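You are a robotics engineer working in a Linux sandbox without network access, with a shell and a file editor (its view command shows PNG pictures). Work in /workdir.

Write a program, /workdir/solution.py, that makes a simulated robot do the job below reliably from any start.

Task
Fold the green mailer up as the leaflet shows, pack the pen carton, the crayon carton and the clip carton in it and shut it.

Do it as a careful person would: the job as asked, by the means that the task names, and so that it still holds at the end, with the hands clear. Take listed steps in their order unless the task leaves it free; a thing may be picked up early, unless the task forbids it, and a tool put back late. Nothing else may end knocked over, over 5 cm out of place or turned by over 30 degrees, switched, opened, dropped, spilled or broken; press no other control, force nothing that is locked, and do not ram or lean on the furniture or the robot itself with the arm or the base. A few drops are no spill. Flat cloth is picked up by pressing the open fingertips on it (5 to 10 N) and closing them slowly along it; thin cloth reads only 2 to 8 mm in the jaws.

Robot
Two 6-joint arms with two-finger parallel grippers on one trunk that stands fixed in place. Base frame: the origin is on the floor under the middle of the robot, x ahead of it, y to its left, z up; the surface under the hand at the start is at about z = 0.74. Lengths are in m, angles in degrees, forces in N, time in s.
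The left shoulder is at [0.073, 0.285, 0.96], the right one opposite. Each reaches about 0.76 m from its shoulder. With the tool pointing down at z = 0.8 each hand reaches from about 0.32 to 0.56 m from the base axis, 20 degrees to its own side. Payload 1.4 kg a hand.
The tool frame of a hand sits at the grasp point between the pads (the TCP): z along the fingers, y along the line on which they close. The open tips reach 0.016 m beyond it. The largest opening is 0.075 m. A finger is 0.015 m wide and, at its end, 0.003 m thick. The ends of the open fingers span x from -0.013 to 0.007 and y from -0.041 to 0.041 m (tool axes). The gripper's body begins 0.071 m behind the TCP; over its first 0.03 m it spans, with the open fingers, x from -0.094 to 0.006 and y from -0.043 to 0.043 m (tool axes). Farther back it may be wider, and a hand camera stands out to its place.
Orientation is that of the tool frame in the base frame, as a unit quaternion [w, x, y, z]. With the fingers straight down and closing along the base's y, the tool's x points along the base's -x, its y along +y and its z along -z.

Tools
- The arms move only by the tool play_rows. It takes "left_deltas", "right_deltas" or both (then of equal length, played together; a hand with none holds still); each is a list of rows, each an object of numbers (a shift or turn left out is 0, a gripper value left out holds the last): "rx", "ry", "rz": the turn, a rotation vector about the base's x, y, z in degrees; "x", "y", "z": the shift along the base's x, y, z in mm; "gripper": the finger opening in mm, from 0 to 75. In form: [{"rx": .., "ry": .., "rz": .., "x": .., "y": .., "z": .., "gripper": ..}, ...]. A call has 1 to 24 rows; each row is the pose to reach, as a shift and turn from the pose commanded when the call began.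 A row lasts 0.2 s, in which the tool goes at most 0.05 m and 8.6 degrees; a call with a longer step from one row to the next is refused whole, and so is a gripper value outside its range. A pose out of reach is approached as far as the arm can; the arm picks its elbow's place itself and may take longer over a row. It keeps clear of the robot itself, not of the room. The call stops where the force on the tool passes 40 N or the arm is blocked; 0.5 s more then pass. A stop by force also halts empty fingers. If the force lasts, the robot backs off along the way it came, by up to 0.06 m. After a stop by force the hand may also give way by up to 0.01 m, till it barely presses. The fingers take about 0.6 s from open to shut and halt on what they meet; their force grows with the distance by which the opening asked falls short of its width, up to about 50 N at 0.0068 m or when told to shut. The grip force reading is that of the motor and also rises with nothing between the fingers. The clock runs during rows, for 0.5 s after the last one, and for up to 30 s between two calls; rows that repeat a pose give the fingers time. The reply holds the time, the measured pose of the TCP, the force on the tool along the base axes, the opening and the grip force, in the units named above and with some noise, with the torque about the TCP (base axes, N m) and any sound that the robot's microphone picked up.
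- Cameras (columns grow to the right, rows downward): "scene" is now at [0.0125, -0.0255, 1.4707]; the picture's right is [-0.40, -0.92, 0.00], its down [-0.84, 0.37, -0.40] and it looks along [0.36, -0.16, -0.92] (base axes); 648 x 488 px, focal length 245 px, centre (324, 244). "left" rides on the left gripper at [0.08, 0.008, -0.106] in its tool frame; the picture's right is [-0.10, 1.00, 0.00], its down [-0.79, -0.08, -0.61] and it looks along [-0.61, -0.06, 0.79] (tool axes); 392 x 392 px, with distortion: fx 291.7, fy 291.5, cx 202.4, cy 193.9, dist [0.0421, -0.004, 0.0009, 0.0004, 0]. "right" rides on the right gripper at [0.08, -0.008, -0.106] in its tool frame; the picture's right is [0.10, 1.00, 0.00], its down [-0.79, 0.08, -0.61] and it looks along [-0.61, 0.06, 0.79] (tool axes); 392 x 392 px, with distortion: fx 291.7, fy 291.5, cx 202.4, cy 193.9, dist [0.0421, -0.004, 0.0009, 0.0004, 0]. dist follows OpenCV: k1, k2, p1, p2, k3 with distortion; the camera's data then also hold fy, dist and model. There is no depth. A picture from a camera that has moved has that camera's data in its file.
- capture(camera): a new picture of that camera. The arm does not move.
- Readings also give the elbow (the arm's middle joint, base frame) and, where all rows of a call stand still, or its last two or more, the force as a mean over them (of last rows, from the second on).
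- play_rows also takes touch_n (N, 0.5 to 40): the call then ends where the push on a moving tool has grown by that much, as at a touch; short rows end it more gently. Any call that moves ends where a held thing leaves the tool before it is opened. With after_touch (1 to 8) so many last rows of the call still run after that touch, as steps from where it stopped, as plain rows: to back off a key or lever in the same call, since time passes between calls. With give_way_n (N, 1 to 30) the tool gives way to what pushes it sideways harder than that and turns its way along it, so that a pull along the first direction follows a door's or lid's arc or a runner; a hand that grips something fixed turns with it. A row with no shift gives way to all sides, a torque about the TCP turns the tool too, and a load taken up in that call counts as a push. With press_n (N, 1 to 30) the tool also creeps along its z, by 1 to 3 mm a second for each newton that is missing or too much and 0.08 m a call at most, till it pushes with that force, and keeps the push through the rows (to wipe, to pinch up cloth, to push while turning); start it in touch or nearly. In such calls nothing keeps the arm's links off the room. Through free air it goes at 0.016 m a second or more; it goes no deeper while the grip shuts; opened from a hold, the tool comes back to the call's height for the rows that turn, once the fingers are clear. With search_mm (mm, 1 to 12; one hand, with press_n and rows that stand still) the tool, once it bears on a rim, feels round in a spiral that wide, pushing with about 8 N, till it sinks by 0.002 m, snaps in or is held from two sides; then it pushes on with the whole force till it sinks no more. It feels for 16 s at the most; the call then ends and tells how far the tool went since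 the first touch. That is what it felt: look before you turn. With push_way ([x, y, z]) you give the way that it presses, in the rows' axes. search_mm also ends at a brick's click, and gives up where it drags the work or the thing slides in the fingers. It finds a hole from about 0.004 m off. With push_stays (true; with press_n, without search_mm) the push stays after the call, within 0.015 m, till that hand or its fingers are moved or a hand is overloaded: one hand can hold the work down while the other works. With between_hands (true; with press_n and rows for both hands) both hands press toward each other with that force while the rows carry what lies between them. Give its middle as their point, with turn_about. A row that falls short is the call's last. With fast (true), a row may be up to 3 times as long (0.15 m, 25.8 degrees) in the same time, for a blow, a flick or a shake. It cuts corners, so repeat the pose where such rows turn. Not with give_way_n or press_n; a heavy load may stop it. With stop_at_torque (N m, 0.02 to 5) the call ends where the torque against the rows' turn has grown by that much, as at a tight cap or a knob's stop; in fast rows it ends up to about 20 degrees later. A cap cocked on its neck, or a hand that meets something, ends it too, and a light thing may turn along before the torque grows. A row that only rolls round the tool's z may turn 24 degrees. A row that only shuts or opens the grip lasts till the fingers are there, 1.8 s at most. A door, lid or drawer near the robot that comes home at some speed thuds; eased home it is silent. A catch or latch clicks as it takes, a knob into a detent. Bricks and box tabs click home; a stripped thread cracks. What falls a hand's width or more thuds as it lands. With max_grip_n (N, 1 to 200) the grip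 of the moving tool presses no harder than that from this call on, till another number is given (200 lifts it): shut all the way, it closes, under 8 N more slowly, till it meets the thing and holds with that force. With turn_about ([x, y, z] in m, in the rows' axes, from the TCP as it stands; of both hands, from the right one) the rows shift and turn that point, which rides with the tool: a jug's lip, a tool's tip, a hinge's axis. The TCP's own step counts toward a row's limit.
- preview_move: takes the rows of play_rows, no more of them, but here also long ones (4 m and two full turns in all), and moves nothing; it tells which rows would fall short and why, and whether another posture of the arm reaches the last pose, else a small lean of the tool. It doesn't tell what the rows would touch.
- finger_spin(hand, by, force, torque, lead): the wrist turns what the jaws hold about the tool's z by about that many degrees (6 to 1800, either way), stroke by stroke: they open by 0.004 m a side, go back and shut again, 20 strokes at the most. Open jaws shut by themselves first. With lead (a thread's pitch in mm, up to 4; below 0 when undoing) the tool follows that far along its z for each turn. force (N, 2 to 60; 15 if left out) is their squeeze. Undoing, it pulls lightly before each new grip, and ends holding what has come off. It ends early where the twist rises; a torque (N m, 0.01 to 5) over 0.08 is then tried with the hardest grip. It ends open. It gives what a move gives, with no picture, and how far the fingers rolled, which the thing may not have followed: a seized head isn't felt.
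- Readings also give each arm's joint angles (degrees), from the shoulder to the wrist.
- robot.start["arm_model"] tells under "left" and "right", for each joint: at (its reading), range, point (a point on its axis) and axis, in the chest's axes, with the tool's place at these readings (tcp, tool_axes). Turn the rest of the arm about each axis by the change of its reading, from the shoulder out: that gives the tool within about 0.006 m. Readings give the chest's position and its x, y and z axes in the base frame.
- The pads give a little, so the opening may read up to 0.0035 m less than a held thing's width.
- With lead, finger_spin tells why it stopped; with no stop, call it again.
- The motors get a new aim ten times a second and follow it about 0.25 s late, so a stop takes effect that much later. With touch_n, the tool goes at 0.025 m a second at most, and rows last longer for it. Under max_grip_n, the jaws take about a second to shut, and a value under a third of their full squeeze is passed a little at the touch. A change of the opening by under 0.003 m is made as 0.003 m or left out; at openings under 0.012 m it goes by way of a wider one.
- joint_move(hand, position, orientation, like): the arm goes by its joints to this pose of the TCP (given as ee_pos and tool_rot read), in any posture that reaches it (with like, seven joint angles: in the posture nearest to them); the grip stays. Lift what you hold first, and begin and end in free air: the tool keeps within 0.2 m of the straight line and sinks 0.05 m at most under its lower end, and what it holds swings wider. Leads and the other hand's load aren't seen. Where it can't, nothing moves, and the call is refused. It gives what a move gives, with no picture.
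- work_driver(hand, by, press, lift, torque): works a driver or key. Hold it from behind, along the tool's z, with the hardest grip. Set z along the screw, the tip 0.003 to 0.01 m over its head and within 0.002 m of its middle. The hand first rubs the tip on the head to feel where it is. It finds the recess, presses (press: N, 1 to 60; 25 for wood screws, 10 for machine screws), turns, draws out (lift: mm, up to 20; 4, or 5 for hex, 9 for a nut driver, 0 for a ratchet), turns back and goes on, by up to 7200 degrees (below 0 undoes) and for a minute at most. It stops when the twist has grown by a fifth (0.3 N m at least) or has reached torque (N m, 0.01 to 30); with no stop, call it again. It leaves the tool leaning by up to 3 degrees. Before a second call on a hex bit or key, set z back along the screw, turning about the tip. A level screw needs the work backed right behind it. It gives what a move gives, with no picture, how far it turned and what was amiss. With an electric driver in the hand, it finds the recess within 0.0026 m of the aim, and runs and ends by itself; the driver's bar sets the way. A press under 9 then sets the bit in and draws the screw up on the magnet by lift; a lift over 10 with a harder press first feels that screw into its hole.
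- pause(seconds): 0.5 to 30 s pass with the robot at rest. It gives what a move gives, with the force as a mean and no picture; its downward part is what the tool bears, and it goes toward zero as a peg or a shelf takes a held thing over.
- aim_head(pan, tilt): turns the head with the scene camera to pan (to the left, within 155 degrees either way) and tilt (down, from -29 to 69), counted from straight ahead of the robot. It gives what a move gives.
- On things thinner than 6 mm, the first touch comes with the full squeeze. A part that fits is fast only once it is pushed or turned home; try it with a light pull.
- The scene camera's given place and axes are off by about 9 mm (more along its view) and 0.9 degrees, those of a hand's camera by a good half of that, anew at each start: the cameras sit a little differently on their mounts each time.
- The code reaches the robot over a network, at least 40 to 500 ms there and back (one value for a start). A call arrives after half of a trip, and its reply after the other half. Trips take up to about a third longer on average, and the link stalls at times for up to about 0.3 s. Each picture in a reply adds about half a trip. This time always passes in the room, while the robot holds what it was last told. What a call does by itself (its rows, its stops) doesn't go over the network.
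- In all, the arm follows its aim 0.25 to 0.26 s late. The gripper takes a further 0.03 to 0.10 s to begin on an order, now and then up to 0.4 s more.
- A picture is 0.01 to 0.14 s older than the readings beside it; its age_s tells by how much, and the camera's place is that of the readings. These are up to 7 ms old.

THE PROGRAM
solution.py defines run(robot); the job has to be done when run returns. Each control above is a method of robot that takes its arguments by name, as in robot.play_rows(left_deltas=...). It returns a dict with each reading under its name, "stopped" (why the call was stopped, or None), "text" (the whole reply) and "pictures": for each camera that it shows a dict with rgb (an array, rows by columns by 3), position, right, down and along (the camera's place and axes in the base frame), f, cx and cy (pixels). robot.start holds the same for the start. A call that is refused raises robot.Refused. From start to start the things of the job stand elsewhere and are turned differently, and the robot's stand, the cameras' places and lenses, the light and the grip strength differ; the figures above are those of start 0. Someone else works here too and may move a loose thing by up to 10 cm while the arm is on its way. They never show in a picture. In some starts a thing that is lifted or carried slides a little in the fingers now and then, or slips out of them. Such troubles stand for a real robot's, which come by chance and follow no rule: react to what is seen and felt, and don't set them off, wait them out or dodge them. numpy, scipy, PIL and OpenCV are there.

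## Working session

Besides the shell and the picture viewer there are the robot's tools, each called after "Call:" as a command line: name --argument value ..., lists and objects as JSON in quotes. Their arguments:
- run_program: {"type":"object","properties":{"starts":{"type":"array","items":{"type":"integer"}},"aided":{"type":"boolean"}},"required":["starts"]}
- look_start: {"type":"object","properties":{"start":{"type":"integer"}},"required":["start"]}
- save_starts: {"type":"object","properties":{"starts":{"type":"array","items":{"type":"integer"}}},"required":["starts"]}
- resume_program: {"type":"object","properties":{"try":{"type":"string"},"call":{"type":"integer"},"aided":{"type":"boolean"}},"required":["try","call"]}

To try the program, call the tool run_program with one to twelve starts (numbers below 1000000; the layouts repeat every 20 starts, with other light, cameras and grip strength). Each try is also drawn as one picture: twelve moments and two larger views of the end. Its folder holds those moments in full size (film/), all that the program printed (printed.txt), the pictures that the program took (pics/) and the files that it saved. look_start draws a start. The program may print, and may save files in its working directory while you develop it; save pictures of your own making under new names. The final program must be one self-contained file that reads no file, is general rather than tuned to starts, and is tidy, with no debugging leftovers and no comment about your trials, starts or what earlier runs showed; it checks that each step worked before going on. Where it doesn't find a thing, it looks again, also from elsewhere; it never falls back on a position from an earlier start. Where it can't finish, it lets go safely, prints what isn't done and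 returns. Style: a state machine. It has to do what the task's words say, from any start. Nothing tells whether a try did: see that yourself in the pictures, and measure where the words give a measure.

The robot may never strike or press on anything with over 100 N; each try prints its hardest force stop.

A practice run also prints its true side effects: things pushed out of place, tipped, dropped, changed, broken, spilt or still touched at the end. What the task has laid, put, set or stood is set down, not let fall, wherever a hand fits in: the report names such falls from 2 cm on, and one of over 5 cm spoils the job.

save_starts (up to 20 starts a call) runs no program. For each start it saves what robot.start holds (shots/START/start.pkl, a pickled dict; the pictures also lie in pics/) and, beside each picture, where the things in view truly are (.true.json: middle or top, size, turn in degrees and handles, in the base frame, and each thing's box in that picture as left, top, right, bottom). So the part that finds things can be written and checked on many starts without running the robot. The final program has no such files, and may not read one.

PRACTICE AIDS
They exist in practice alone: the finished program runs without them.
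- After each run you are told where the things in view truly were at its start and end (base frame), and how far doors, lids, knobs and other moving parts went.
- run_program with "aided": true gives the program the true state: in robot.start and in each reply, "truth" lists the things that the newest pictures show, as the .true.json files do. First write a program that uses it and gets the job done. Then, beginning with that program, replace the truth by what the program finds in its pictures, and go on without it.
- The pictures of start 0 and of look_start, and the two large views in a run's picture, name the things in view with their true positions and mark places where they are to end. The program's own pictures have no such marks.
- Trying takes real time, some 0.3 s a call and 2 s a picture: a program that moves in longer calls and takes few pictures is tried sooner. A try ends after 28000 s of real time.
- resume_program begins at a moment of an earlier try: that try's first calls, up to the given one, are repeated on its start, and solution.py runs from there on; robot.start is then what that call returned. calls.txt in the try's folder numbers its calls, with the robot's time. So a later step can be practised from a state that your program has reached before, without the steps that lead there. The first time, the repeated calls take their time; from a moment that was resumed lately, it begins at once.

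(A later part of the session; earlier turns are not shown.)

```bash
cd /workdir; cat src/h_pack.py src/i_lid.py src/j_main.py
```

```text
    # -- the cartons

    def place_of(self, carton):
        """A carton's middle and its heading in degrees, in the mailer's frame."""
        return self.hands.local(carton.centre), np.degrees(carton.heading - self.sight.pose[2])

    def pile(self):
        """Height of what lies in the mailer."""
        return BOARD + sum(CARTONS[name][2] for name in self.packed)

    def seek(self, name):
        """Find a carton on the table with the scene camera, or else with the hands' cameras; or None."""
        self.hands.swing(**{hand: self.stood_back(hand) for hand in HANDS})
        self.look()
        carton = find_carton(self.picture('scene'), name)
        for x, out, *tilt in ((330, 330, 0, 10, 0), (440, 330, 0, 15, 20), (380, 430, 0, 15, -15), (280, 280, 0, 0, 30)):
            if carton is None:
                self.hands.swing(**{hand: self.over_table(hand, x, out, 210, *tilt) for hand in HANDS})
                carton = find_carton(self.picture('left'), name) or find_carton(self.picture('right'), name)
        return carton

    def from_above(self, hand, tip, yaws, tilts, grip, room=True):
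        """The first of these ways to reach down to a point that the arm can take, clear of the mailer."""
        away = unit((tip - self.hands.local(shoulder(hand))) * (1, 1, 0))
        edges = self.hands.local(self.sight.shape().edges()[0])
        for tilt, inward in tilts:
            for yaw in yaws:
                goal = Goal(tip, aim(yaw, tilt * away[0], tilt * away[1] - SIDE[hand] * inward), grip)
                try:
                    elbow = min(self.hands.posture(hand, g, leeway=1)[2] for g in (goal, goal.shifted(100 * UP)))
                except Trouble:
                    continue
                in_the_way = (np.abs((edges - tip) @ goal.axes)[:, :2] < (105, 42 + grip / 2)).all(1).any()
                if elbow > np.radians(38) and not (room and in_the_way):
                    return goal
        return None

    def grasp_for(self, hand, carton):
        """The fingers astride of a carton's width, or None where they cannot get there."""
        if carton.on_edge():
            return None
        middle, heading = self.place_of(carton)
        yaw = (heading - PACKING_YAW[hand] + 90) % 180 - 90 + PACKING_YAW[hand]
        grasp = self.from_above(hand, middle * (1, 1, 0) + 4 * UP, (yaw, yaw + 180), ((0, 0), (4, 0), (8, 0)), 75)
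        return grasp if grasp and abs(grasp.axes[2, 1]) < 0.04 else None

    def slide(self, hand, down, shift):
        """Slide a carton by a fingertip on it."""
        self.hands.move(**{hand: down.shifted(10 * UP)})
        self.hands.move(**{hand: [down, down.shifted(0, force=-3 * UP)]}, speed=25)
        self.hands.move(**{hand: down.shifted(shift, force=1.5 * unit(shift) - 3 * UP)}, speed=60)
        self.note('drawn', hand, 0, ('scene',))
        self.lift(hand)

    def draw_near(self, hand, carton):
        """Slide a carton to where it can be gripped, or topple it if it stands on edge."""
        middle, heading = self.place_of(carton)
        foot = self.hands.local(shoulder(hand)) * (1, 1, 0) + middle[2] * UP
        end = mirrored(hand, middle[0], max(SIDE[hand] * middle[1], 285), middle[2])
        end = foot + unit(end - foot) * np.clip(np.linalg.norm(end - foot), 260, 470)
        along, across = spin(UP * np.radians(heading)).T[:2]
        if carton.on_edge():
            end = middle + across * 50 * np.sign(across @ (mirrored(hand, 0, 320, 0) - middle))
        lead = carton.size[0] / 2 - 25 if abs(along @ unit(end - middle)) > 0.8 else 0
        spot = middle + along * lead * np.sign(along @ (end - middle)) + carton.size[2] / 2 * UP
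        down = self.from_above(hand, spot, (0, PACKING_YAW[hand], -PACKING_YAW[hand]),
                               [(tilt, inward) for inward in (0, 15, 30) for tilt in (0, 10, 20, 30, 40, 50)], 0)
        if down is None:
            raise Trouble('a carton lies out of reach')
        self.hands.swing(**{hand: down.shifted(100 * UP)})
        self.slide(hand, down, end - middle)

    def look_down(self, hand, goal):
        """A picture of what a hand would grip at this goal, from over it."""
        self.hands.move(**{hand: goal.shifted(110 * UP + 20 * goal.axes[:, 0], 75)})
        return self.picture(hand)

    def require_carton(self, hand, width):
        if abs(self.hands.opening(hand) - width + 1.5) > 6:
            raise Trouble('the carton is not between the fingers')

    def pick_up(self, hand, grasp, width):
        self.hands.move(**{hand: [grasp.shifted(60 * UP), grasp.shifted(20 * UP)]})
        self.hands.move(**{hand: grasp}, speed=30)
        self.hands.move(**{hand: [grasp.shifted(0, 0)] * 6}, options={'max_grip_n': 22})
        self.note('gripped', hand, 0, ('scene',))
        self.require_carton(hand, width)
        self.hands.carrying = hand

    def into_mailer(self, hand, u, v, z):
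        goal = self.from_above(hand, vec(u, v, z), [PACKING_YAW[hand]], ((0, 0), (4, 0), (8, 0), (14, 0)), 0, room=False)
        if goal is None:
            raise Trouble('the mailer stands out of reach')
        return goal

    def put_in(self, hand, grasp, width):
        """Carry the carton low to the mailer's side, then over the wall and down onto what lies there."""
        down = self.into_mailer(hand, 2, 0, self.pile() + np.clip(self.hands.tip(hand)[2], 2, 8))
        beside = Goal(mirrored(hand, -25, 235, 32), down.axes, 0)
        self.hands.move(**{hand: [grasp.shifted(6 * UP, 0), grasp.shifted(28 * UP, 0)]}, speed=60)
        outward = mirrored(hand, 0, max(300 - abs(grasp.tip[1]), 0), 28)
        self.hands.swing(**{hand: [grasp.shifted(outward, 0), beside.shifted(mirrored(hand, 0, 60, 0)), beside]})
        self.require_carton(hand, width)
        self.note('beside', hand, 0, (hand,))
        self.hands.move(**{hand: [beside.shifted(72 * UP), Goal((2, 0, 104), down.axes, 0), down.shifted(14 * UP)]}, speed=90)
        self.require_carton(hand, width)
        self.hands.carrying = None
        self.hands.move(**{hand: down.shifted(0, force=-2 * UP)}, speed=25)
        self.note('down', hand, 0, ('scene',))
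        self.hands.move(**{hand: [down.shifted(0, width + 16)] * 4}, options={'max_grip_n': 200})
        self.hands.move(**{hand: [down.shifted(height * UP, width + 16) for height in (25, 90)]}, speed=70)

    def set_down(self, hand):
        """Lower what may still be in the fingers onto what lies under it."""
        self.hands.carrying, tip = None, self.hands.tip(hand)
        if self.hands.opening(hand) > 10:
            level = self.pile() if (np.abs(tip[:2]) < (45, 60)).all() else 75 if (np.abs(tip[:2]) < (80, 140)).all() else 0
            self.hands.move(**{hand: Goal((*tip[:2], level + 6), self.hands.tool(hand)[1], 0)}, speed=25)

    def settle(self, hand, name):
        """See if the carton lies in the mailer, and slide it clear of where the lid's flaps go."""
        top = self.pile() + CARTONS[name][2]
        for nudges_left in (2, 1, 0):
            view = self.look_down(hand, self.into_mailer(hand, 0, 0, 4))
            spots = self.hands.local(view.meet(np.argwhere(carton_colour(view, name))[:, ::-1], TABLE_Z + top))[:, :2]
            spots = spots[(np.abs(spots) < (70, 120)).all(1)]
            if len(spots) < 400:
                break
            ends = np.percentile(spots, (0.5, 99.5), axis=0)
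            print('  inside', name, len(spots), ends.ravel())  # DEV
            if (np.abs(ends - (4, 0)) < (48, 86)).all() or not nudges_left:
                self.packed.append(name)
                break
            middle = ends.mean(0)
            down = self.into_mailer(hand, *np.clip(middle, (-24, -20), (24, 20)), top)
            self.hands.move(**{hand: down.shifted((110 - top) * UP)})
            self.slide(hand, down, vec(2 - middle[0], -middle[1], 0))
        self.hands.move(**{hand: Goal(mirrored(hand, -25, 235, 120), self.hands.planned(hand).axes, 75)})

    def pack(self, name):
        """One attempt to get this carton onto the pile in the mailer."""
        carton = self.seek(name)
        if carton is None or (np.abs(self.place_of(carton)[0][:2]) < (85, 110)).all():
            self.hands.swing(left=self.stood_back('left'), right=self.into_mailer('right', -25, -235, 120))
            self.settle('right', name)
            if name not in self.packed:
                raise Trouble(f'the {name} carton is not to be seen')
            return
        hand = 'left' if self.place_of(carton)[0][1] > 0 else 'right'
        grasp = self.grasp_for(hand, carton)
        print('  carton', name, carton.centre, np.degrees(carton.heading), carton.size, grasp is None)  # DEV
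        if grasp is None:
            self.draw_near(hand, carton)
            return
        self.hands.swing(**{hand: grasp.shifted(110 * UP)})
        carton = find_carton(self.look_down(hand, grasp), name)
        print('  close', carton and carton.centre, carton and np.degrees(carton.heading))  # DEV
        grasp = carton and self.grasp_for(hand, carton)
        if grasp is not None:
            self.pick_up(hand, grasp, carton.size[1])
            self.put_in(hand, grasp, carton.size[1])
            self.settle(hand, name)

    # -- the lid

    @staticmethod
    def on_lid(hand, lid, grip, force=(0, 0, 0), out=74, off=0.0):
        """The fingers, from the side, astride of the lid; the rear pad is `off` mm behind it."""
        p, _ = ride('lid', {'back wall': 90, 'lid': lid}, mirrored(hand, 190, out, -off), np.eye(3))
        return Goal(p, turn(0, -lid, 0) @ lean(hand, -84, 0, 58), grip, -SIDE[hand], force)

    def grip_lid(self, hand):
        stand = self.angle('lid')
        self.approach(**{hand: self.on_lid(hand, stand, 60, out=190, off=24)})
        self.hands.move(**{hand: self.on_lid(hand, stand, 60, out=80, off=24)}, speed=80)
        self.hands.move(**{hand: [self.on_lid(hand, stand, 16, out=80, off=5), self.on_lid(hand, stand, 0, out=80)]}, speed=30)
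        self.carry(hand, self.on_lid(hand, -12, 0, out=80), (382, -35, 0))
        self.hands.move(**{hand: self.on_lid(hand, -12, 0, -6 * UP, 80)}, speed=40)
        self.note('gripped', hand, 0, ('scene',))
        self.require_card(hand, 'lid')
        self.look({'lid': -9}, spread=3)

    @staticmethod
    def on_tuck(lid, tuck, force=0.0, radius=52, off=0.0):
        """The right hand's fingertips on the tuck flap's outer face, their slanted edges toward it."""
        p, R = ride('tuck flap', {'back wall': 90, 'lid': lid, 'tuck flap': tuck}, (239.3 + radius, -22, -off), np.eye(3))
        p[2] = max(p[2], 84)
        return Goal(p, lean('right', 0, blend(lid + tuck, (70, 12), (135, 30), (170, 34))[0], 5), 50, 0, force * R[:, 2])

    @staticmethod
    def round_tuck(lid, tuck, grip, out=65, off=0.0, force=0.0, radius=36):
        """The right hand's fingers, from the side, astride of the tuck flap."""
        p, R = ride('tuck flap', {'back wall': 90, 'lid': lid, 'tuck flap': tuck}, (239.3 + radius, -out, -off), np.eye(3))
        return Goal(p, turn(0, -min(lid + tuck, 88), 0) @ lean('right', -86, 0, 58), grip, 1, force * R[:, 2])

    def bend_tuck(self, lid=-12):
        """Grip the tuck flap and roll it forward; the outer finger alone pushes it the last part of the way."""
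        start = self.sight.angles['tuck flap']
        self.hands.swing(right=self.round_tuck(lid, start, 50, 130, 22))
        self.hands.move(right=self.round_tuck(lid, start, 50, off=22), speed=80)
        self.hands.move(right=[self.round_tuck(lid, start, 14, off=5), self.round_tuck(lid, start, 0)], speed=30)
        self.hands.move(right=[self.round_tuck(lid, tuck, 0, force=1) for tuck in (20, 40, 60, 80, 100)])
        self.note('rolled', 'right', 1, ('scene',))
        self.hands.move(right=[self.round_tuck(lid, 56, 0), self.round_tuck(lid, 50, 30, off=12),
                               self.round_tuck(lid, 50, 30, 130, 12)], speed=80)
        self.look({'tuck flap': 48}, {'tuck flap': 20})
        self.require('tuck flap', 35)

    def press_tuck(self, lid=-8):
        """Push the tuck flap down past square, so that it keeps a good bend."""
        start = self.angle('tuck flap')
        above = self.on_tuck(lid, start, off=25)
        self.hands.swing(right=above.shifted(vec(0, -125, 0)))
        self.hands.move(right=above)
        self.sweep('right', lambda a, extra: self.on_tuck(lid, a, blend(a, (start, 0), (95, 4.5))[0] + extra), start, 122)
        self.hands.move(right=[self.on_tuck(lid, 95, 2), self.on_tuck(lid, 66, off=25),
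                               self.on_tuck(lid, 66, off=25).shifted(vec(-20, -140, 10))], speed=80)
        self.look({'tuck flap': 65}, {'tuck flap': start}, hands=['right'])
        self.require('tuck flap', 56)

    def pinch_wing(self, hand, lid=-8, grip=13):
        """Push a wing round and pinch it toward the lid."""
        wing = f'{hand} lid wing'
        start, axes = self.angle(wing), self.on_lid(hand, lid, 0).axes

        def push(angle, force=0.0, off=0.0):
            radius = blend(angle, (100, 48), (145, 40))[0]
            p, R = ride(wing, {'back wall': 90, 'lid': lid, wing: angle}, mirrored(hand, 194, 92 + radius, -3 - off), np.eye(3))
            return Goal(p, axes, blend(angle, (20, 0), (75, 72), (110, 72), (145, 56))[0], SIDE[hand], force * R[:, 2])
        behind = push(start, off=28)
        self.hands.swing(**{hand: behind.shifted(mirrored(hand, 0, 60, 30))})
        self.hands.move(**{hand: behind}, speed=80)
        self.hands.move(**{hand: push(start)}, speed=60)
        grasp = self.push_round(hand, wing, lambda angle: push(angle, 2.5), (30, 55, 80, 112, 145))
        self.hands.move(**{hand: [self.on_lid(hand, lid, 28, mirrored(hand, 0, -1, 0), 60),
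                                  self.on_lid(hand, lid, grip, out=60)], OTHER[hand]: [grasp] * 2}, speed=30)
        self.hands.move(**{hand: [self.on_lid(hand, lid, grip, out=60)] * 2})
        self.note('pinched', hand, 0, ('scene',))
        self.hands.move(**{hand: [self.on_lid(hand, lid, 20, out=66), self.on_lid(hand, lid, 44, out=76, off=3),
                                  self.on_lid(hand, lid, 50, out=105, off=8)]}, speed=25)
        self.hands.move(**{hand: self.on_lid(hand, lid, 50, out=170, off=8)})

    def fold_wing(self, hand):
        """Crease a wing till it stands square to the lid, which the other hand holds."""
        wing = f'{hand} lid wing'
        for grip in (13, 10, 8):
            if self.angle(wing) < 83:
                self.pinch_wing(hand, grip=grip)
                self.look(*({wing: angle} for angle in (92, 55, 15)), hands=[hand])
        self.require(wing, 83)

    def grip_tuck(self):
        lid, tuck = self.angle('lid'), self.angle('tuck flap')
        self.hands.swing(right=self.round_tuck(lid, tuck, 44, 130, 20))
        self.hands.move(right=self.round_tuck(lid, tuck, 44, off=20), speed=80)
        self.hands.move(right=[self.round_tuck(lid, tuck, 14, off=5), self.round_tuck(lid, tuck, 0)], speed=30)
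        self.hands.move(right=self.round_tuck(-10, tuck, 0).shifted(0, force=-4 * UP), speed=40)
        self.note('regrip', 'right', 1, ('scene',))
        self.require_card('right', 'tuck flap')

    def leave_lid(self):
        self.hands.move(left=[self.on_lid('left', -12, 0, out=80), self.on_lid('left', -12, 36, out=80, off=15),
                              self.on_lid('left', -12, 36, out=185, off=15)], speed=80)
        self.look()

    def tip_lid(self):
        """Draw the lid forward by the tuck flap, so that it stays leaning over the box, and let go."""
        tuck = self.angle('tuck flap')
        self.hands.move(right=[self.round_tuck(lid, bend, 0).shifted(0, force=(-pull, 0, -down)) for lid, bend, down, pull in (
            (-6, 74, 5, 0.5), (4, 80, 5, 1), (16, 72, 4, 1), (26, 62, 3, 0.5), (32, 56, 3, 0))], speed=40)
        self.note('tipped', 'right', 1, ('scene',))
        self.hands.move(right=[self.round_tuck(16, tuck, 0), self.round_tuck(16, tuck, 30, off=12),
                               self.round_tuck(16, tuck, 30, 140, 12)], speed=60)

    @staticmethod
    def behind_lid(lid, force=0.0, v=36, off=4.0):
        """The left hand's shut fingers on the lid's outer face."""
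        p, R = ride('lid', {'back wall': 90, 'lid': lid}, (197.5, v, -off), np.eye(3))
        way = blend(lid, (0, -0.25, -0.8, -0.52), (45, -0.05, -0.72, -0.7), (90, 0, -0.6, -0.8))
        return Goal(p, pointing(way, np.cross(way, UP)), 0, 0, force * R[:, 2])

    def tuck_in(self):
        """The left hand lowers the lid while the right one curls the tuck flap in behind the front wall."""
        lid, tuck = self.angle('lid'), self.angle('tuck flap')
        self.hands.swing(left=self.behind_lid(lid, v=170, off=30), right=self.on_tuck(lid, tuck, off=60))
        self.hands.move(left=self.behind_lid(lid, off=20), right=self.on_tuck(lid, tuck, off=15), speed=80)
        self.hands.move(left=self.behind_lid(lid, off=10), right=self.on_tuck(lid, tuck), speed=40)
        trim, least = np.zeros(3), min(lid + 7, 48)
        for lid, tuck, push, curl in ((0, 78, 0, 1.4), (20, 92, 0, 2.8), (24, 104, 0, 3.6), (28, 110, 1, 4),
                                      (36, 112, 2.5, 4.4), (44, 112, 3, 4.6), (52, 112, 3.2, 4.4), (61, 112, 3.4, 3.4)):
            lid = max(lid, least)
            goal = self.on_tuck(min(lid, 56), tuck, curl)
            self.hands.move(left=self.behind_lid(lid, push, off=4 if push else 12), right=goal.shifted(trim, force=goal.force), speed=60)
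            self.look({'lid': lid - 2, 'tuck flap': tuck + 3}, spread=5)
            trim[0] = np.clip(trim[0] + 0.5 * (goal.tip - self.hands.tip('right'))[0], -15, 15)
        away = self.on_tuck(56, 112).shifted(vec(-25, 0, 5))
        self.hands.move(right=away, left=self.behind_lid(68, 3.4), speed=40)
        self.hands.move(right=away.shifted(vec(-10, -60, 60)))
        self.look({'lid': 66, 'tuck flap': 104})

    def press_lid(self):
        for lid, tuck in ((80, 96), (92, 88)):
            self.hands.move(left=self.behind_lid(lid, 5), speed=50)
            self.look({'lid': min(lid + 3, 91), 'tuck flap': tuck})
        self.hands.move(left=self.behind_lid(90, off=30), speed=30)

    # -- the states; each gives the name of the next

    def state_survey(self):
        self.survey()
        self.calibrate()
        return 'crease walls'

    def state_crease_walls(self):
        self.unsure = 'back wall', 'front wall', 'right lid wing'
        self.centre(355, 30)
        if self.angle('back wall') < 30:
            self.free_wing()
            self.scoop()
            self.unhold('left')
            if self.angle('front wall') < 12:
                self.crease_front()
            self.lift_back()
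        else:
            self.hold('left', -25, -55, (85, 20, 22), 19)
        self.bend_back()
        self.require('front wall', 12)
        return 'front wall'

    def state_front_wall(self):
        self.unsure = 'front wall', 'left front ear', 'right front ear'
        self.centre(385, 65)
        self.flatten_front()
        self.require('front wall', 76)
        return 'ears'

    def state_ears(self):
        self.unsure = ['back wall', 'front wall'] + [f'{hand} {wall} ear' for wall in AHEAD for hand in HANDS]
        self.grip_front()
        self.fold_ear('right', 'front')
        self.leave_front()
        self.look()
        self.fold_ear('left', 'front')
        self.leave_corner('left', 'front')
        self.look()
        pinched = self.angle('left back ear') > 25
        if pinched:
            self.fold_ear('left', 'back')
        else:
            self.grip_back()
        self.leave_corner('right', 'front', 91)
        self.look({'back wall': 85, 'front wall': 87}, spread=4)
        self.fold_ear('right', 'back')
        if not pinched:
            self.leave_back()
            self.look()
            self.fold_ear('left', 'back')
        self.leave_corner('right', 'back')
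        self.look(hands=['right'])
        return 'right side'

    def state_right_side(self):
        self.unsure = ['back wall', 'front wall', 'left back ear'] + [f'right {panel}' for panel in SIDE_WALL]
        self.carry('left', self.on_corner('left', 'back', 76, 0), self.work_place(372))
        grasp = self.on_corner('left', 'back', 76, 0, -10 * UP)
        self.hands.move(left=grasp)
        self.look({'back wall': 82}, spread=4)
        self.raise_side('right', grasp, 252)
        self.hands.move(left=self.on_corner('left', 'back', 85, 0, -10 * UP))
        self.look_at_side('right', {'back wall': 89})
        self.fold_side('right')
        self.latch('right')
        self.look()
        self.leave_corner('left', 'back', 85)
        self.look()
        return 'left side'

    def state_loose_tabs(self):
        hand = 'left' if self.locked else 'right'
        self.sight.expect({f'{hand} wall top': 70, f'{hand} inner wall': 110, f'{hand} front ear': 90, f'{hand} back ear': 90}, 2)
        self.grip_rim(hand)
        self.latch(hand)
        return 'left side' if hand == 'right' else 'recover'

    def state_take_rim(self):
        self.grip_rim('right')
        return 'left side'

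    def state_left_side(self):
        self.unsure = [f'left {panel}' for panel in SIDE_WALL]
        grasp = self.on_rim('right', 0, 24, 32, 0, 8)
        self.carry('right', self.on_rim('right', 0, 24, 32), self.work_place(385, -45))
        self.hands.move(right=grasp)
        self.look()
        self.raise_side('left', grasp, 105)
        self.look_at_side('left', {})
        self.fold_side('left')
        self.latch('left')
        self.unsure = ()
        self.look()
        self.sight.loosen((max(362, self.home[0] - 80), np.clip(self.home[1] - 25, -75, 35), 0))
        self.hands.move(**{hand: self.on_rim(hand, 0, 24, 32) for hand in HANDS}, speed=60, rate=15)
        self.look()
        self.hands.move(**{hand: [self.on_rim(hand, 0, 24, 32, 30), self.on_rim(hand, -50, 100, 32, 30)]
                           for hand in HANDS}, speed=60)
        self.inspect()
        return 'pack'

    def state_pack(self):
        for name in CARTONS:
            if name not in self.packed:
                self.pack(name)
                return 'pack'
        self.inspect()
        return 'first flaps'

    def state_first_flaps(self):
        self.unsure = 'lid', 'tuck flap', 'right lid wing', 'left lid wing'
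        self.grip_lid('left')
        if self.angle('tuck flap') < 35:
            self.bend_tuck()
        if self.angle('tuck flap') < 56:
            self.press_tuck()
        self.fold_wing('right')
        self.grip_tuck()
        self.leave_lid()
        return 'last flap'

    def state_take_tuck(self):
        self.grip_tuck()
        self.look({'lid': -8})
        return 'last flap'

    def state_last_flap(self):
        self.fold_wing('left')
        self.hands.swing(left=self.aside('left'))
        self.tip_lid()
        self.inspect({'lid': 6}, {'lid': -10})
        return 'shut'

    def state_shut(self):
        self.tuck_in()
        return 'press lid'

    def state_press_lid(self):
        self.press_lid()
        self.inspect({'lid': 91}, {'lid': 70}, {'lid': 45, 'tuck flap': 66})
        self.require('lid', LID_SHUT)
        return 'done'

    def state_recover(self):
        """Let go, see how the mailer stands, and go on with the first step that is not done."""
        self.let_go()
        if self.home is None:
            return 'survey'
        self.hands.swing(**{hand: self.aside(hand) for hand in HANDS})
        self.look(hands=HANDS)
        self.inspect(self.sight.scan([self.picture(camera) for camera in ('scene', *HANDS)], self.unsure))
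        if any(self.angle(wall) > 78 and wall not in self.locked for wall in ('left outer wall', 'right outer wall')):
            return 'loose tabs'
        if not self.locked:
            if self.angle('back wall') < 50 or self.angle('front wall') < 12:
                return 'crease walls'
            return 'ears' if self.visits['ears'] else 'front wall'
        if 'left outer wall' not in self.locked:
            return 'take rim'
        if len(self.packed) < len(CARTONS):
            return 'pack'
        if self.angle('lid') > 62:
            self.hands.swing(left=self.behind_lid(self.angle('lid'), off=50))
            return 'press lid'
        if self.angle('tuck flap') < 56 or self.angle('right lid wing') < 83:
            return 'first flaps'
        return 'take tuck' if self.angle('left lid wing') < 83 or self.angle('lid') < 0 else 'shut'

    def not_done(self):
        missing = [f'the {hand} side wall is not locked' for hand in HANDS if f'{hand} outer wall' not in self.locked]
        return missing + [f'the {name} carton is not packed' for name in CARTONS if name not in self.packed] + ['the lid is not shut']

    def run(self, state='survey'):
        while state != 'done':
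            print('##', state, self.robot.n)  # DEV
            self.ckpt(state)
            self.visits[state] += 1
            if self.visits[state] > MOST_VISITS.get(state, 4):
                self.let_go()
                print('Not done: ' + '; '.join(self.not_done()) + '.')
                return
            try:
                state = getattr(self, 'state_' + state.replace(' ', '_'))()
            except (Trouble, self.robot.Refused) as trouble:
                print(f'Trouble in "{state}": {trouble}')
                self.note_trouble(trouble)  # DEV
                state = 'recover'
        print('The mailer is folded, packed and shut.')
```

```bash
cd /workdir; cat dev/harness.py dev/mk2.py dev/full.py dev/ed.py
```

```text
import pickle,builtins
_log=open('log.txt','w')
def print(*a):
    s=' '.join(map(str,a));_log.write(s+'\n');_log.flush()
    if s.startswith(('Trouble','Not done','The mailer is','END')): builtins.print(s[:170])
np.set_printoptions(precision=1,suppress=True,linewidth=170)
class Count:
    def __init__(s,r): s.r=r;s.n=0;s.start=r.start;s.Refused=r.Refused;s.truth={};s.log=[]
    def __getattr__(s,k):
        def f(**kw):
            s.n+=1;r=getattr(s.r,k)(**kw)
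            if k=='capture':
                for t in r.get('truth',[]): s.truth[t['name'].replace('green mailer ','')]=t
            elif k!='preview_move':
                s.truth={}
                odd={a:b for a,b in r.items() if a not in s.start and 'allow' not in a and 'mean' not in a and 'pressing' not in a and a not in('truth','stops so far','stopped','text','pictures')}
                if odd: print('  !!',s.n,str(odd)[:230])
            return r
        return f
AB=lambda n:''.join(w[0] for w in n.split()) if n!='lid' else 'lid'
class Dev(Job):
    states={};shots=[];verbose=True
    def ckpt(s,name):
        d={k:v for k,v in vars(s).items() if k not in('robot','sight','hands') and not callable(v)}
        name+='+'*sum(k.rstrip('+')==name for k in s.states)
        s.states[name]=pickle.dumps(dict(n=s.robot.n,sight=vars(s.sight),arms={h:vars(a) for h,a in s.hands.arms.items()},reply=dict(s.hands.reply,pictures=None,truth=None),job=d))
        pickle.dump(s.states,open('states.pkl','wb'))
    def picture(s,c):
        r=s.robot.capture(camera=c);p=r['pictures'][c];j=s.hands.joints()
        s.shots.append(dict(n=s.robot.n,name=c,pic=p,joints=j,truth=r.get('truth'),x=s.sight.x.copy(),cov=s.sight.cov.copy(),mount=s.sight.mount,grip={h:s.hands.opening(h) for h in HANDS}))
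        return s.sight.view(c,p,j,s.hands.opening(c) if c in HANDS else 0)
    def note_trouble(s,e):
        import traceback;print('   at',[f.name for f in traceback.extract_tb(e.__traceback__)][1:])
        for c in ('scene','left','right'): s.picture(c)
        print('   ',s.tline());s.troubles=getattr(s,'troubles',0)+1
        if s.troubles>s.patience: raise KeyboardInterrupt
    patience=4
    def tr(s): return {n:t['now'] for n,t in s.robot.truth.items() if 'now' in t}
    def tline(s):
        b=s.robot.truth.get('green mailer')
        return ' '.join(f'{AB(n)}={a:.0f}' for n,a in sorted(s.tr().items()) if abs(a)>1.5)+(f" @{b['centre'][0]*1000:.0f},{b['centre'][1]*1000:.0f},{b['yaw']+90:.0f}"+(f" tilt{b['tilt']}" if b['tilt'] else '') if b else '')
    def note(s,tag,hand,finger=0,cams=None):
        if not s.verbose: return
        for c in cams or (hand,): s.picture(c)
        T=s.tr();o=' '.join(f'{AB(n)}={a:.0f}' for n,a in sorted(T.items()) if abs(a-s.seen.get(n,0))>2.5);b=s.robot.truth.get('green mailer')
        s.seen=dict(s.seen,**{n:a for n,a in T.items() if abs(a-s.seen.get(n,0))>2.5})
        print('   ',tag,o,f"@{b['centre'][0]*1000:.0f},{b['centre'][1]*1000:.0f},{b['yaw']+90:.0f}"+(f" tilt{b['tilt']}" if b['tilt'] else '') if b else '','|',hand[0],s.hands.tip(hand,finger).round().astype(int),'F',s.felt(hand).round().astype(int),f'g{s.hands.opening(hand):.0f}')
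    def felt(s,hand):
        H=s.hands;q=read_joints(H.reply,hand);qc=inverse(hand,*H.arms[hand].cmd,q)[0];p,R,P,A=forward(hand,q)
        w=1/(JOINT_DRAG*JOINT_STIFFNESS);J=np.cross(A,p+R@TIP-P)
        return H.frame()[1].T@np.linalg.lstsq(J*w[:,None],(qc-q)*JOINT_STIFFNESS*w,rcond=None)[0]
    def look(s,*guesses,**kw):
        import sys
        f=Job.look(s,*guesses,**kw);T=s.tr();E=s.sight.angles;b=s.robot.truth.get('green mailer')
        o=' '.join(f'{AB(n)}={T[n]:.0f}'+(f'~{E[n]:.0f}' if abs(T[n]-E[n])>3.5 else '') for n in sorted(T) if abs(T[n]-E[n])>3.5 or abs(T[n]-s.seen.get(n,0))>2.5)
        s.seen=dict(s.seen,**{n:a for n,a in T.items() if abs(a-s.seen.get(n,0))>2.5});P=s.sight.pose*[1,1,57.3]
        d=P-(b['centre'][0]*1000,b['centre'][1]*1000,b['yaw']+90) if b else P*0
        print(f'  L {sys._getframe(1).f_code.co_name}',o,f'@{P[0]:.0f},{P[1]:.0f},{P[2]:.0f} d{d[0]:.0f},{d[1]:.0f},{d[2]:.0f} {f:.2f}'+(f" tilt{b['tilt']}" if b and b['tilt'] else ''))
        return f
    seen={}
def run(robot):
    r=Count(robot)
    if STATE:
        d=pickle.loads(STATE);r.n=d['n'];r.start=dict(d['reply'],pictures=robot.start.get('pictures'))
        j=Dev.__new__(Dev);j.robot=r;j.sight=Sight.__new__(Sight);vars(j.sight).update(d['sight']);j.hands=Hands(r,j.sight);j.visits=Counter();vars(j).update(d['job'])
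        for h in HANDS: vars(j.hands.arms[h]).update(d['arms'][h])
    else: j=Dev(r)
    try: job(j)
    except Trouble as e:
        import traceback;print('TROUBLE',e,[f.name for f in traceback.extract_tb(e.__traceback__)][3:])
        for c in ('scene','left','right'): j.picture(c)
        print(j.tline())
    except KeyboardInterrupt: print('END of patience')
    finally:
        print('END',r.n,j.tline())
        pickle.dump(j.shots,open('shots.pkl','wb'))

import sys,glob,pickle
a=sys.argv[1:]
src=''.join(open(f).read() for f in sorted(glob.glob('src/*.py'))+['dev/harness.py',f'dev/{a[0]}.py'])
st=None
if len(a)>1:
    run=glob.glob(f'runs/{a[1]}*')[0];st=pickle.load(open(run+'/states.pkl','rb'))[a[2]];print('resume',run.split('/')[1],pickle.loads(st)['n'])
open('solution.py','w').write(src+f'\nSTATE={st!r}\n')
def job(j):
    j.run()
def sub(f,a,b,n=1):
    f='/workdir/src/'+f if '/' not in f else '/workdir/'+f;s=open(f).read()
    assert s.count(a)>=1,(f,'missing',a[:70])
    assert n==0 or s.count(a)==n,(f,s.count(a),a[:70])
    open(f,'w').write(s.replace(a,b))
def fn(f,name,new):
    """replace a method (with its decorator) by new text"""
    import re
    f='/workdir/src/'+f;s=open(f).read()
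    m=re.search(r'(    @staticmethod\n)?    def %s\(.*?(?=\n\n    (def |@|# --)|\n*\Z|\n\n\n)'%name,s,re.S);assert m,name
    open(f,'w').write(s[:m.start()]+new.strip('\n')+s[m.end():])
```

```bash
cd /workdir; cat src/a_geo.py src/b_model.py
```

```text
"""Fold the green mailer, pack the three cartons in it and shut it.

Lengths are in mm and angles in degrees, except joint angles (rad). Work is
planned in the mailer's frame: u from the front wall toward the lid, v to the
left, z up from the table.
"""
import re
from collections import Counter

import cv2
import numpy as np
from scipy.ndimage import map_coordinates
from scipy.optimize import least_squares
from scipy.spatial.transform import Rotation

TABLE_Z = 740.0
HANDS = ('left', 'right')
SIDE = {'left': 1, 'right': -1}
OTHER = {'left': 'right', 'right': 'left'}
AHEAD = {'front': -1, 'back': 1}
UP = np.array([0.0, 0.0, 1.0])


class Trouble(Exception):
    """A step cannot go on as planned."""


class Slipped(Trouble):
    """A move ended in this row because what lay between the fingers gave way."""

    def __init__(self, row):
        super().__init__('what was held has left the fingers')
        self.row = row


# ------------------------------------------------------------------ geometry

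def vec(*values):
    return np.array(values, float)


def unit(v):
    return v / (np.linalg.norm(v, axis=-1, keepdims=True) + 1e-12)


def spin(rotvec):
    """Rotation matrix of a rotation vector in rad."""
    return cv2.Rodrigues(np.array(rotvec, float))[0]


def turn(*rotvec):
    """Rotation matrix of a rotation vector in degrees."""
    return spin(np.radians(rotvec))


def rotvec(R):
    return Rotation.from_matrix(R).as_rotvec()


def aim(yaw=0.0, ahead=0.0, left=0.0):
    """Tool axes with the fingers down, yawed, then tipped toward +u and +v."""
    return turn(left, -ahead, 0) @ turn(0, 0, yaw) @ np.diag([-1.0, 1.0, -1.0])


def twist_about(axes, points):
    """Twists (shift, turn) of unit turns about these axes through these points."""
    return np.hstack([np.cross(points, axes), axes])


def twist_along(axes):
    return np.hstack([axes, np.zeros_like(axes)])


# ------------------------------------------------------------ arm kinematics

JOINT_AT = vec([0, 0, 0], [20, 0, 0], [20, 0, 264], [-40, 0, 509], [-40, 0, 583], [-40, 0, 618.3])
TCP_AT = vec(4, 0, 749.4)
JOINT_ZERO = np.radians([0, 0, 0, 0, 90, 0])
JOINT_MIN = np.radians([-148, -88, 2, -88, 2, -118])
JOINT_MAX = np.radians([173, 118, 175, 88, 178, 118])
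JOINT_STIFFNESS = vec(80, 80, 80, 10, 10, 10) * 1000        # N mm / rad
JOINT_DRAG = np.radians([0.2, 0.62, 0.4, 0.27, 0.36, 0.25])  # lag due to friction
TIP = vec(0, 0, 16)


def shoulder(hand):
    return vec(60, 300 * SIDE[hand], 960)


def forward(hand, q):
    """TCP, tool axes, and a point and the direction of each joint's axis."""
    s = -SIDE[hand]
    local = vec([0, 0, s], [0, 1, 0], [0, 1, 0], [0, 1, 0], [s, 0, 0], [0, 0, s])
    R, t = np.eye(3), shoulder(hand)
    points, axes = [], []
    for at, axis, angle in zip(JOINT_AT, local, q - JOINT_ZERO):
        points.append(R @ at + t)
        axes.append(R @ axis)
        R = R @ spin(axis * angle)
        t = points[-1] - R @ at
    return R @ TCP_AT + t, R, np.array(points), np.array(axes)


def inverse(hand, p, R, q, point=(0, 0, 0), shift=0.0, margin=0.0):
    """Joint angles near q that bring this point of the tool to p with the tool's axes R.

    Where a joint's range ends, the place comes first. Also gives the misses in mm
    and degrees. `shift` is what the true joint angles exceed the read ones by.
    """
    low, high = JOINT_MIN + margin, JOINT_MAX - margin
    q = np.clip(q, low, high)
    for lever in (200, 25):
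        for _ in range(30):
            p_now, R_now, points, axes = forward(hand, q + shift)
            p_now = p_now + R_now @ point
            miss = np.r_[p - p_now, lever * rotvec(R @ R_now.T)]
            J = np.vstack([np.cross(axes, p_now - points).T, lever * axes.T])
            pull = J.T @ miss
            J[:, ((q <= low) & (pull < 0)) | ((q >= high) & (pull > 0))] = 0
            step = np.linalg.solve(J.T @ J + 100 * np.eye(6), J.T @ miss)
            if np.abs(step).max() < 2e-5:
                break
            q = np.clip(q + step * min(1, 0.4 / np.abs(step).max()), low, high)
        if np.linalg.norm(miss) < 0.5:
            break
    return q, np.linalg.norm(miss[:3]), np.degrees(np.linalg.norm(miss[3:]) / lever)


def levers(hand, q, point):
    """How this point of the tool moves with each joint."""
    p, R, points, axes = forward(hand, q)
    return np.cross(axes, p + R @ point - points)


def compliance(hand, q, point):
    """How far this point of the tool gives per newton."""
    J = levers(hand, q, point)
    return J.T @ (J / JOINT_STIFFNESS[:, None])


def read_pose(reply, hand):
    w, x, y, z = reply[hand + '_tool_rot']
    return 1000 * vec(*reply[hand + '_ee_pos']), Rotation.from_quat([x, y, z, w]).as_matrix()


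def read_joints(reply, hand):
    q = np.radians(np.delete(reply[hand + '_joint angles'], 2))
    return inverse(hand, *read_pose(reply, hand), q)[0]


# ---------------------------------------------------------------- the mailer

BOARD = 3.0


def cut_pattern():
    """Panel name -> (parent, point on its hinge, hinge axis, outline when flat)."""
    notch = [(-129.3 + 10 * np.sin(a), 10 * np.cos(a)) for a in np.linspace(0, np.pi, 5)]
    corner = [(285, 87), (295, 84.3), (302.3, 77), (305, 67)]
    panels = {
        'base': (None, None, None, [(-56.5, -103.4), (56.5, -103.4), (56.5, 103.4), (-56.5, 103.4)]),
        'front wall': ('base', (-56.5, 0), (0, 1),
                       [(-56.5, -100), (-56.5, 100), (-129.3, 100)] + notch + [(-129.3, -100)]),
        'back wall': ('base', (56.5, 0), (0, -1), [(56.5, -100), (129.5, -100), (129.5, 100), (56.5, 100)]),
        'lid': ('back wall', (129.5, 0), (0, -1), [(129.5, -92), (239.3, -92), (239.3, 92), (129.5, 92)]),
        'tuck flap': ('lid', (239.3, 0), (0, -1),
                      [(239.3, -87)] + [(u, -v) for u, v in corner] + corner[::-1] + [(239.3, 87)]),
    }
    ear = [(59.5, 100), (126.7, 100), (126.7, 126.5), (111.3, 150.8), (62.5, 150.8), (59.5, 147)]
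    flaps = {
        'front ear': ('front wall', 100, [(-u, v) for u, v in ear]),
        'back ear': ('back wall', 100, ear),
        'outer wall': ('base', 103.4, [(-57.3, 103.4), (57.3, 103.4), (57.3, 176.4), (-57.3, 176.4)]),
        'wall top': ('{} outer wall', 176.4, [(-53, 176.4), (53, 176.4), (53, 183.1), (-53, 183.1)]),
        'inner wall': ('{} wall top', 183.1, [(-53, 183.1), (53, 183.1), (49.7, 252), (-49.7, 252)]),
        'lid wing': ('lid', 92, [(132, 92), (233, 92), (210, 154.5), (178.5, 154.5), (158, 138), (143, 120), (135, 104)]),
    }
    for side, s in SIDE.items():
        for name, (parent, hinge, outline) in flaps.items():
            panels[f'{side} {name}'] = (parent.format(side), (0, s * hinge), (s, 0),
                                        [(u, s * v) for u, v in outline])
    return panels


PANELS = cut_pattern()
NAMES = list(PANELS)
HINGES = NAMES[1:]


def fold_frames(angles):
    """Panel name -> (R, t) from flat coordinates to the mailer's frame."""
    frames = {'base': (np.eye(3), np.zeros(3))}
    for name in HINGES:
        parent, point, axis, _ = PANELS[name]
        R, c = turn(*vec(*axis, 0) * angles.get(name, 0)), vec(*point, BOARD / 2)
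        Rp, tp = frames[parent]
        frames[name] = (Rp @ R, Rp @ (c - R @ c) + tp)
    return frames


def ride(panel, angles, point, axes):
    """Where a pose fixed to a flat panel is at these hinge angles."""
    R, t = fold_frames(angles)[panel]
    return R @ vec(*point) + t, R @ axes


def panel_map():
    """Index of the panel at each half millimetre of the flat blank, or -1."""
    image = np.full((1400, 1400), -1, np.int16)
    for i, name in enumerate(NAMES):
        cv2.fillPoly(image, [np.int32((np.array(PANELS[name][3]) * 2 + 700) * 16)], i, shift=4)
    return image


PANEL_MAP = panel_map()


def panel_at(points):
    cell = np.clip(np.round(points[..., :2] * 2 + 700), 0, 1399).astype(int)
    return PANEL_MAP[cell[..., 1], cell[..., 0]]


def outline_samples():
    """Points along all panel edges: panel index, place, outward direction."""
    rows = []
    for i, name in enumerate(NAMES):
        corners = np.array(PANELS[name][3], float)
        for a, b in zip(corners, np.roll(corners, -1, 0)):
            length = np.linalg.norm(b - a)
            along = (b - a) / length
            out = vec(along[1], -along[0])
            if panel_at((a + b) / 2 + out) == i:
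                out = -out
            for s in np.arange(4, length - 3, 4) if length > 11 else []:
                p = a + along * s
                if not (abs(p[1]) > 250 and 16 < abs(p[0]) < 44):      # the tabs
                    rows.append([i, *p, BOARD / 2, *out, 0])
    rows = np.array(rows)
    return rows[:, 0].astype(int), rows[:, 1:4], rows[:, 4:7]


def carriers():
    """For each panel, which hinges move it."""
    table = np.zeros((len(NAMES), len(HINGES)))
    for i, name in enumerate(NAMES):
        while name != 'base':
            table[i, HINGES.index(name)] = 1
            name = PANELS[name][0]
    return table


EDGE_PANEL, EDGE_POINT, EDGE_OUT = outline_samples()
EDGE_CUT = panel_at(EDGE_POINT + 1.2 * EDGE_OUT) < 0
CARRIERS = carriers()


class Shape:
    """The mailer at one pose (x, y, yaw in rad) and set of hinge angles."""

    def __init__(self, pose, angles):
        self.origin, self.axes = vec(pose[0], pose[1], TABLE_Z), spin(UP * pose[2])
        frames = fold_frames(angles)
        self.R = np.array([self.axes @ frames[n][0] for n in NAMES])
        self.t = np.array([self.axes @ frames[n][1] + self.origin for n in NAMES])

    def edges(self):
        """Edge points, their outward directions and their panels' normals."""
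        R = self.R[EDGE_PANEL]
        return (np.einsum('nij,nj->ni', R, EDGE_POINT) + self.t[EDGE_PANEL],
                np.einsum('nij,nj->ni', R, EDGE_OUT), R[:, :, 2])

    def twists(self):
        """Twists of the three pose values and of the hinges (per degree)."""
        axes = np.array([R @ vec(*PANELS[n][2], 0) for n, R in zip(HINGES, self.R[1:])])
        points = np.array([R @ vec(*PANELS[n][1], BOARD / 2) + t
                           for n, R, t in zip(HINGES, self.R[1:], self.t[1:])])
        pose = np.vstack([twist_along(np.eye(3)[:2]), twist_about(UP[None], self.origin[None])])
        return pose, np.radians(twist_about(axes, points))

    def hit(self, eye, rays):
        """Index of the first panel that each ray meets (or -1), and how far along."""
        first, reach = np.full(len(rays), -1), np.full(len(rays), np.inf)
        for i, (R, t) in enumerate(zip(self.R, self.t)):
            o, d = R.T @ (eye - t), rays @ R
            for face in (0, BOARD):
                k = (face - o[2]) / np.where(np.abs(d[:, 2]) < 1e-9, 1e-9, d[:, 2])
                met = (k > 0) & (k < reach) & (panel_at(o + k[:, None] * d) == i)
                first[met], reach[met] = i, k[met]
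        return first, reach
```

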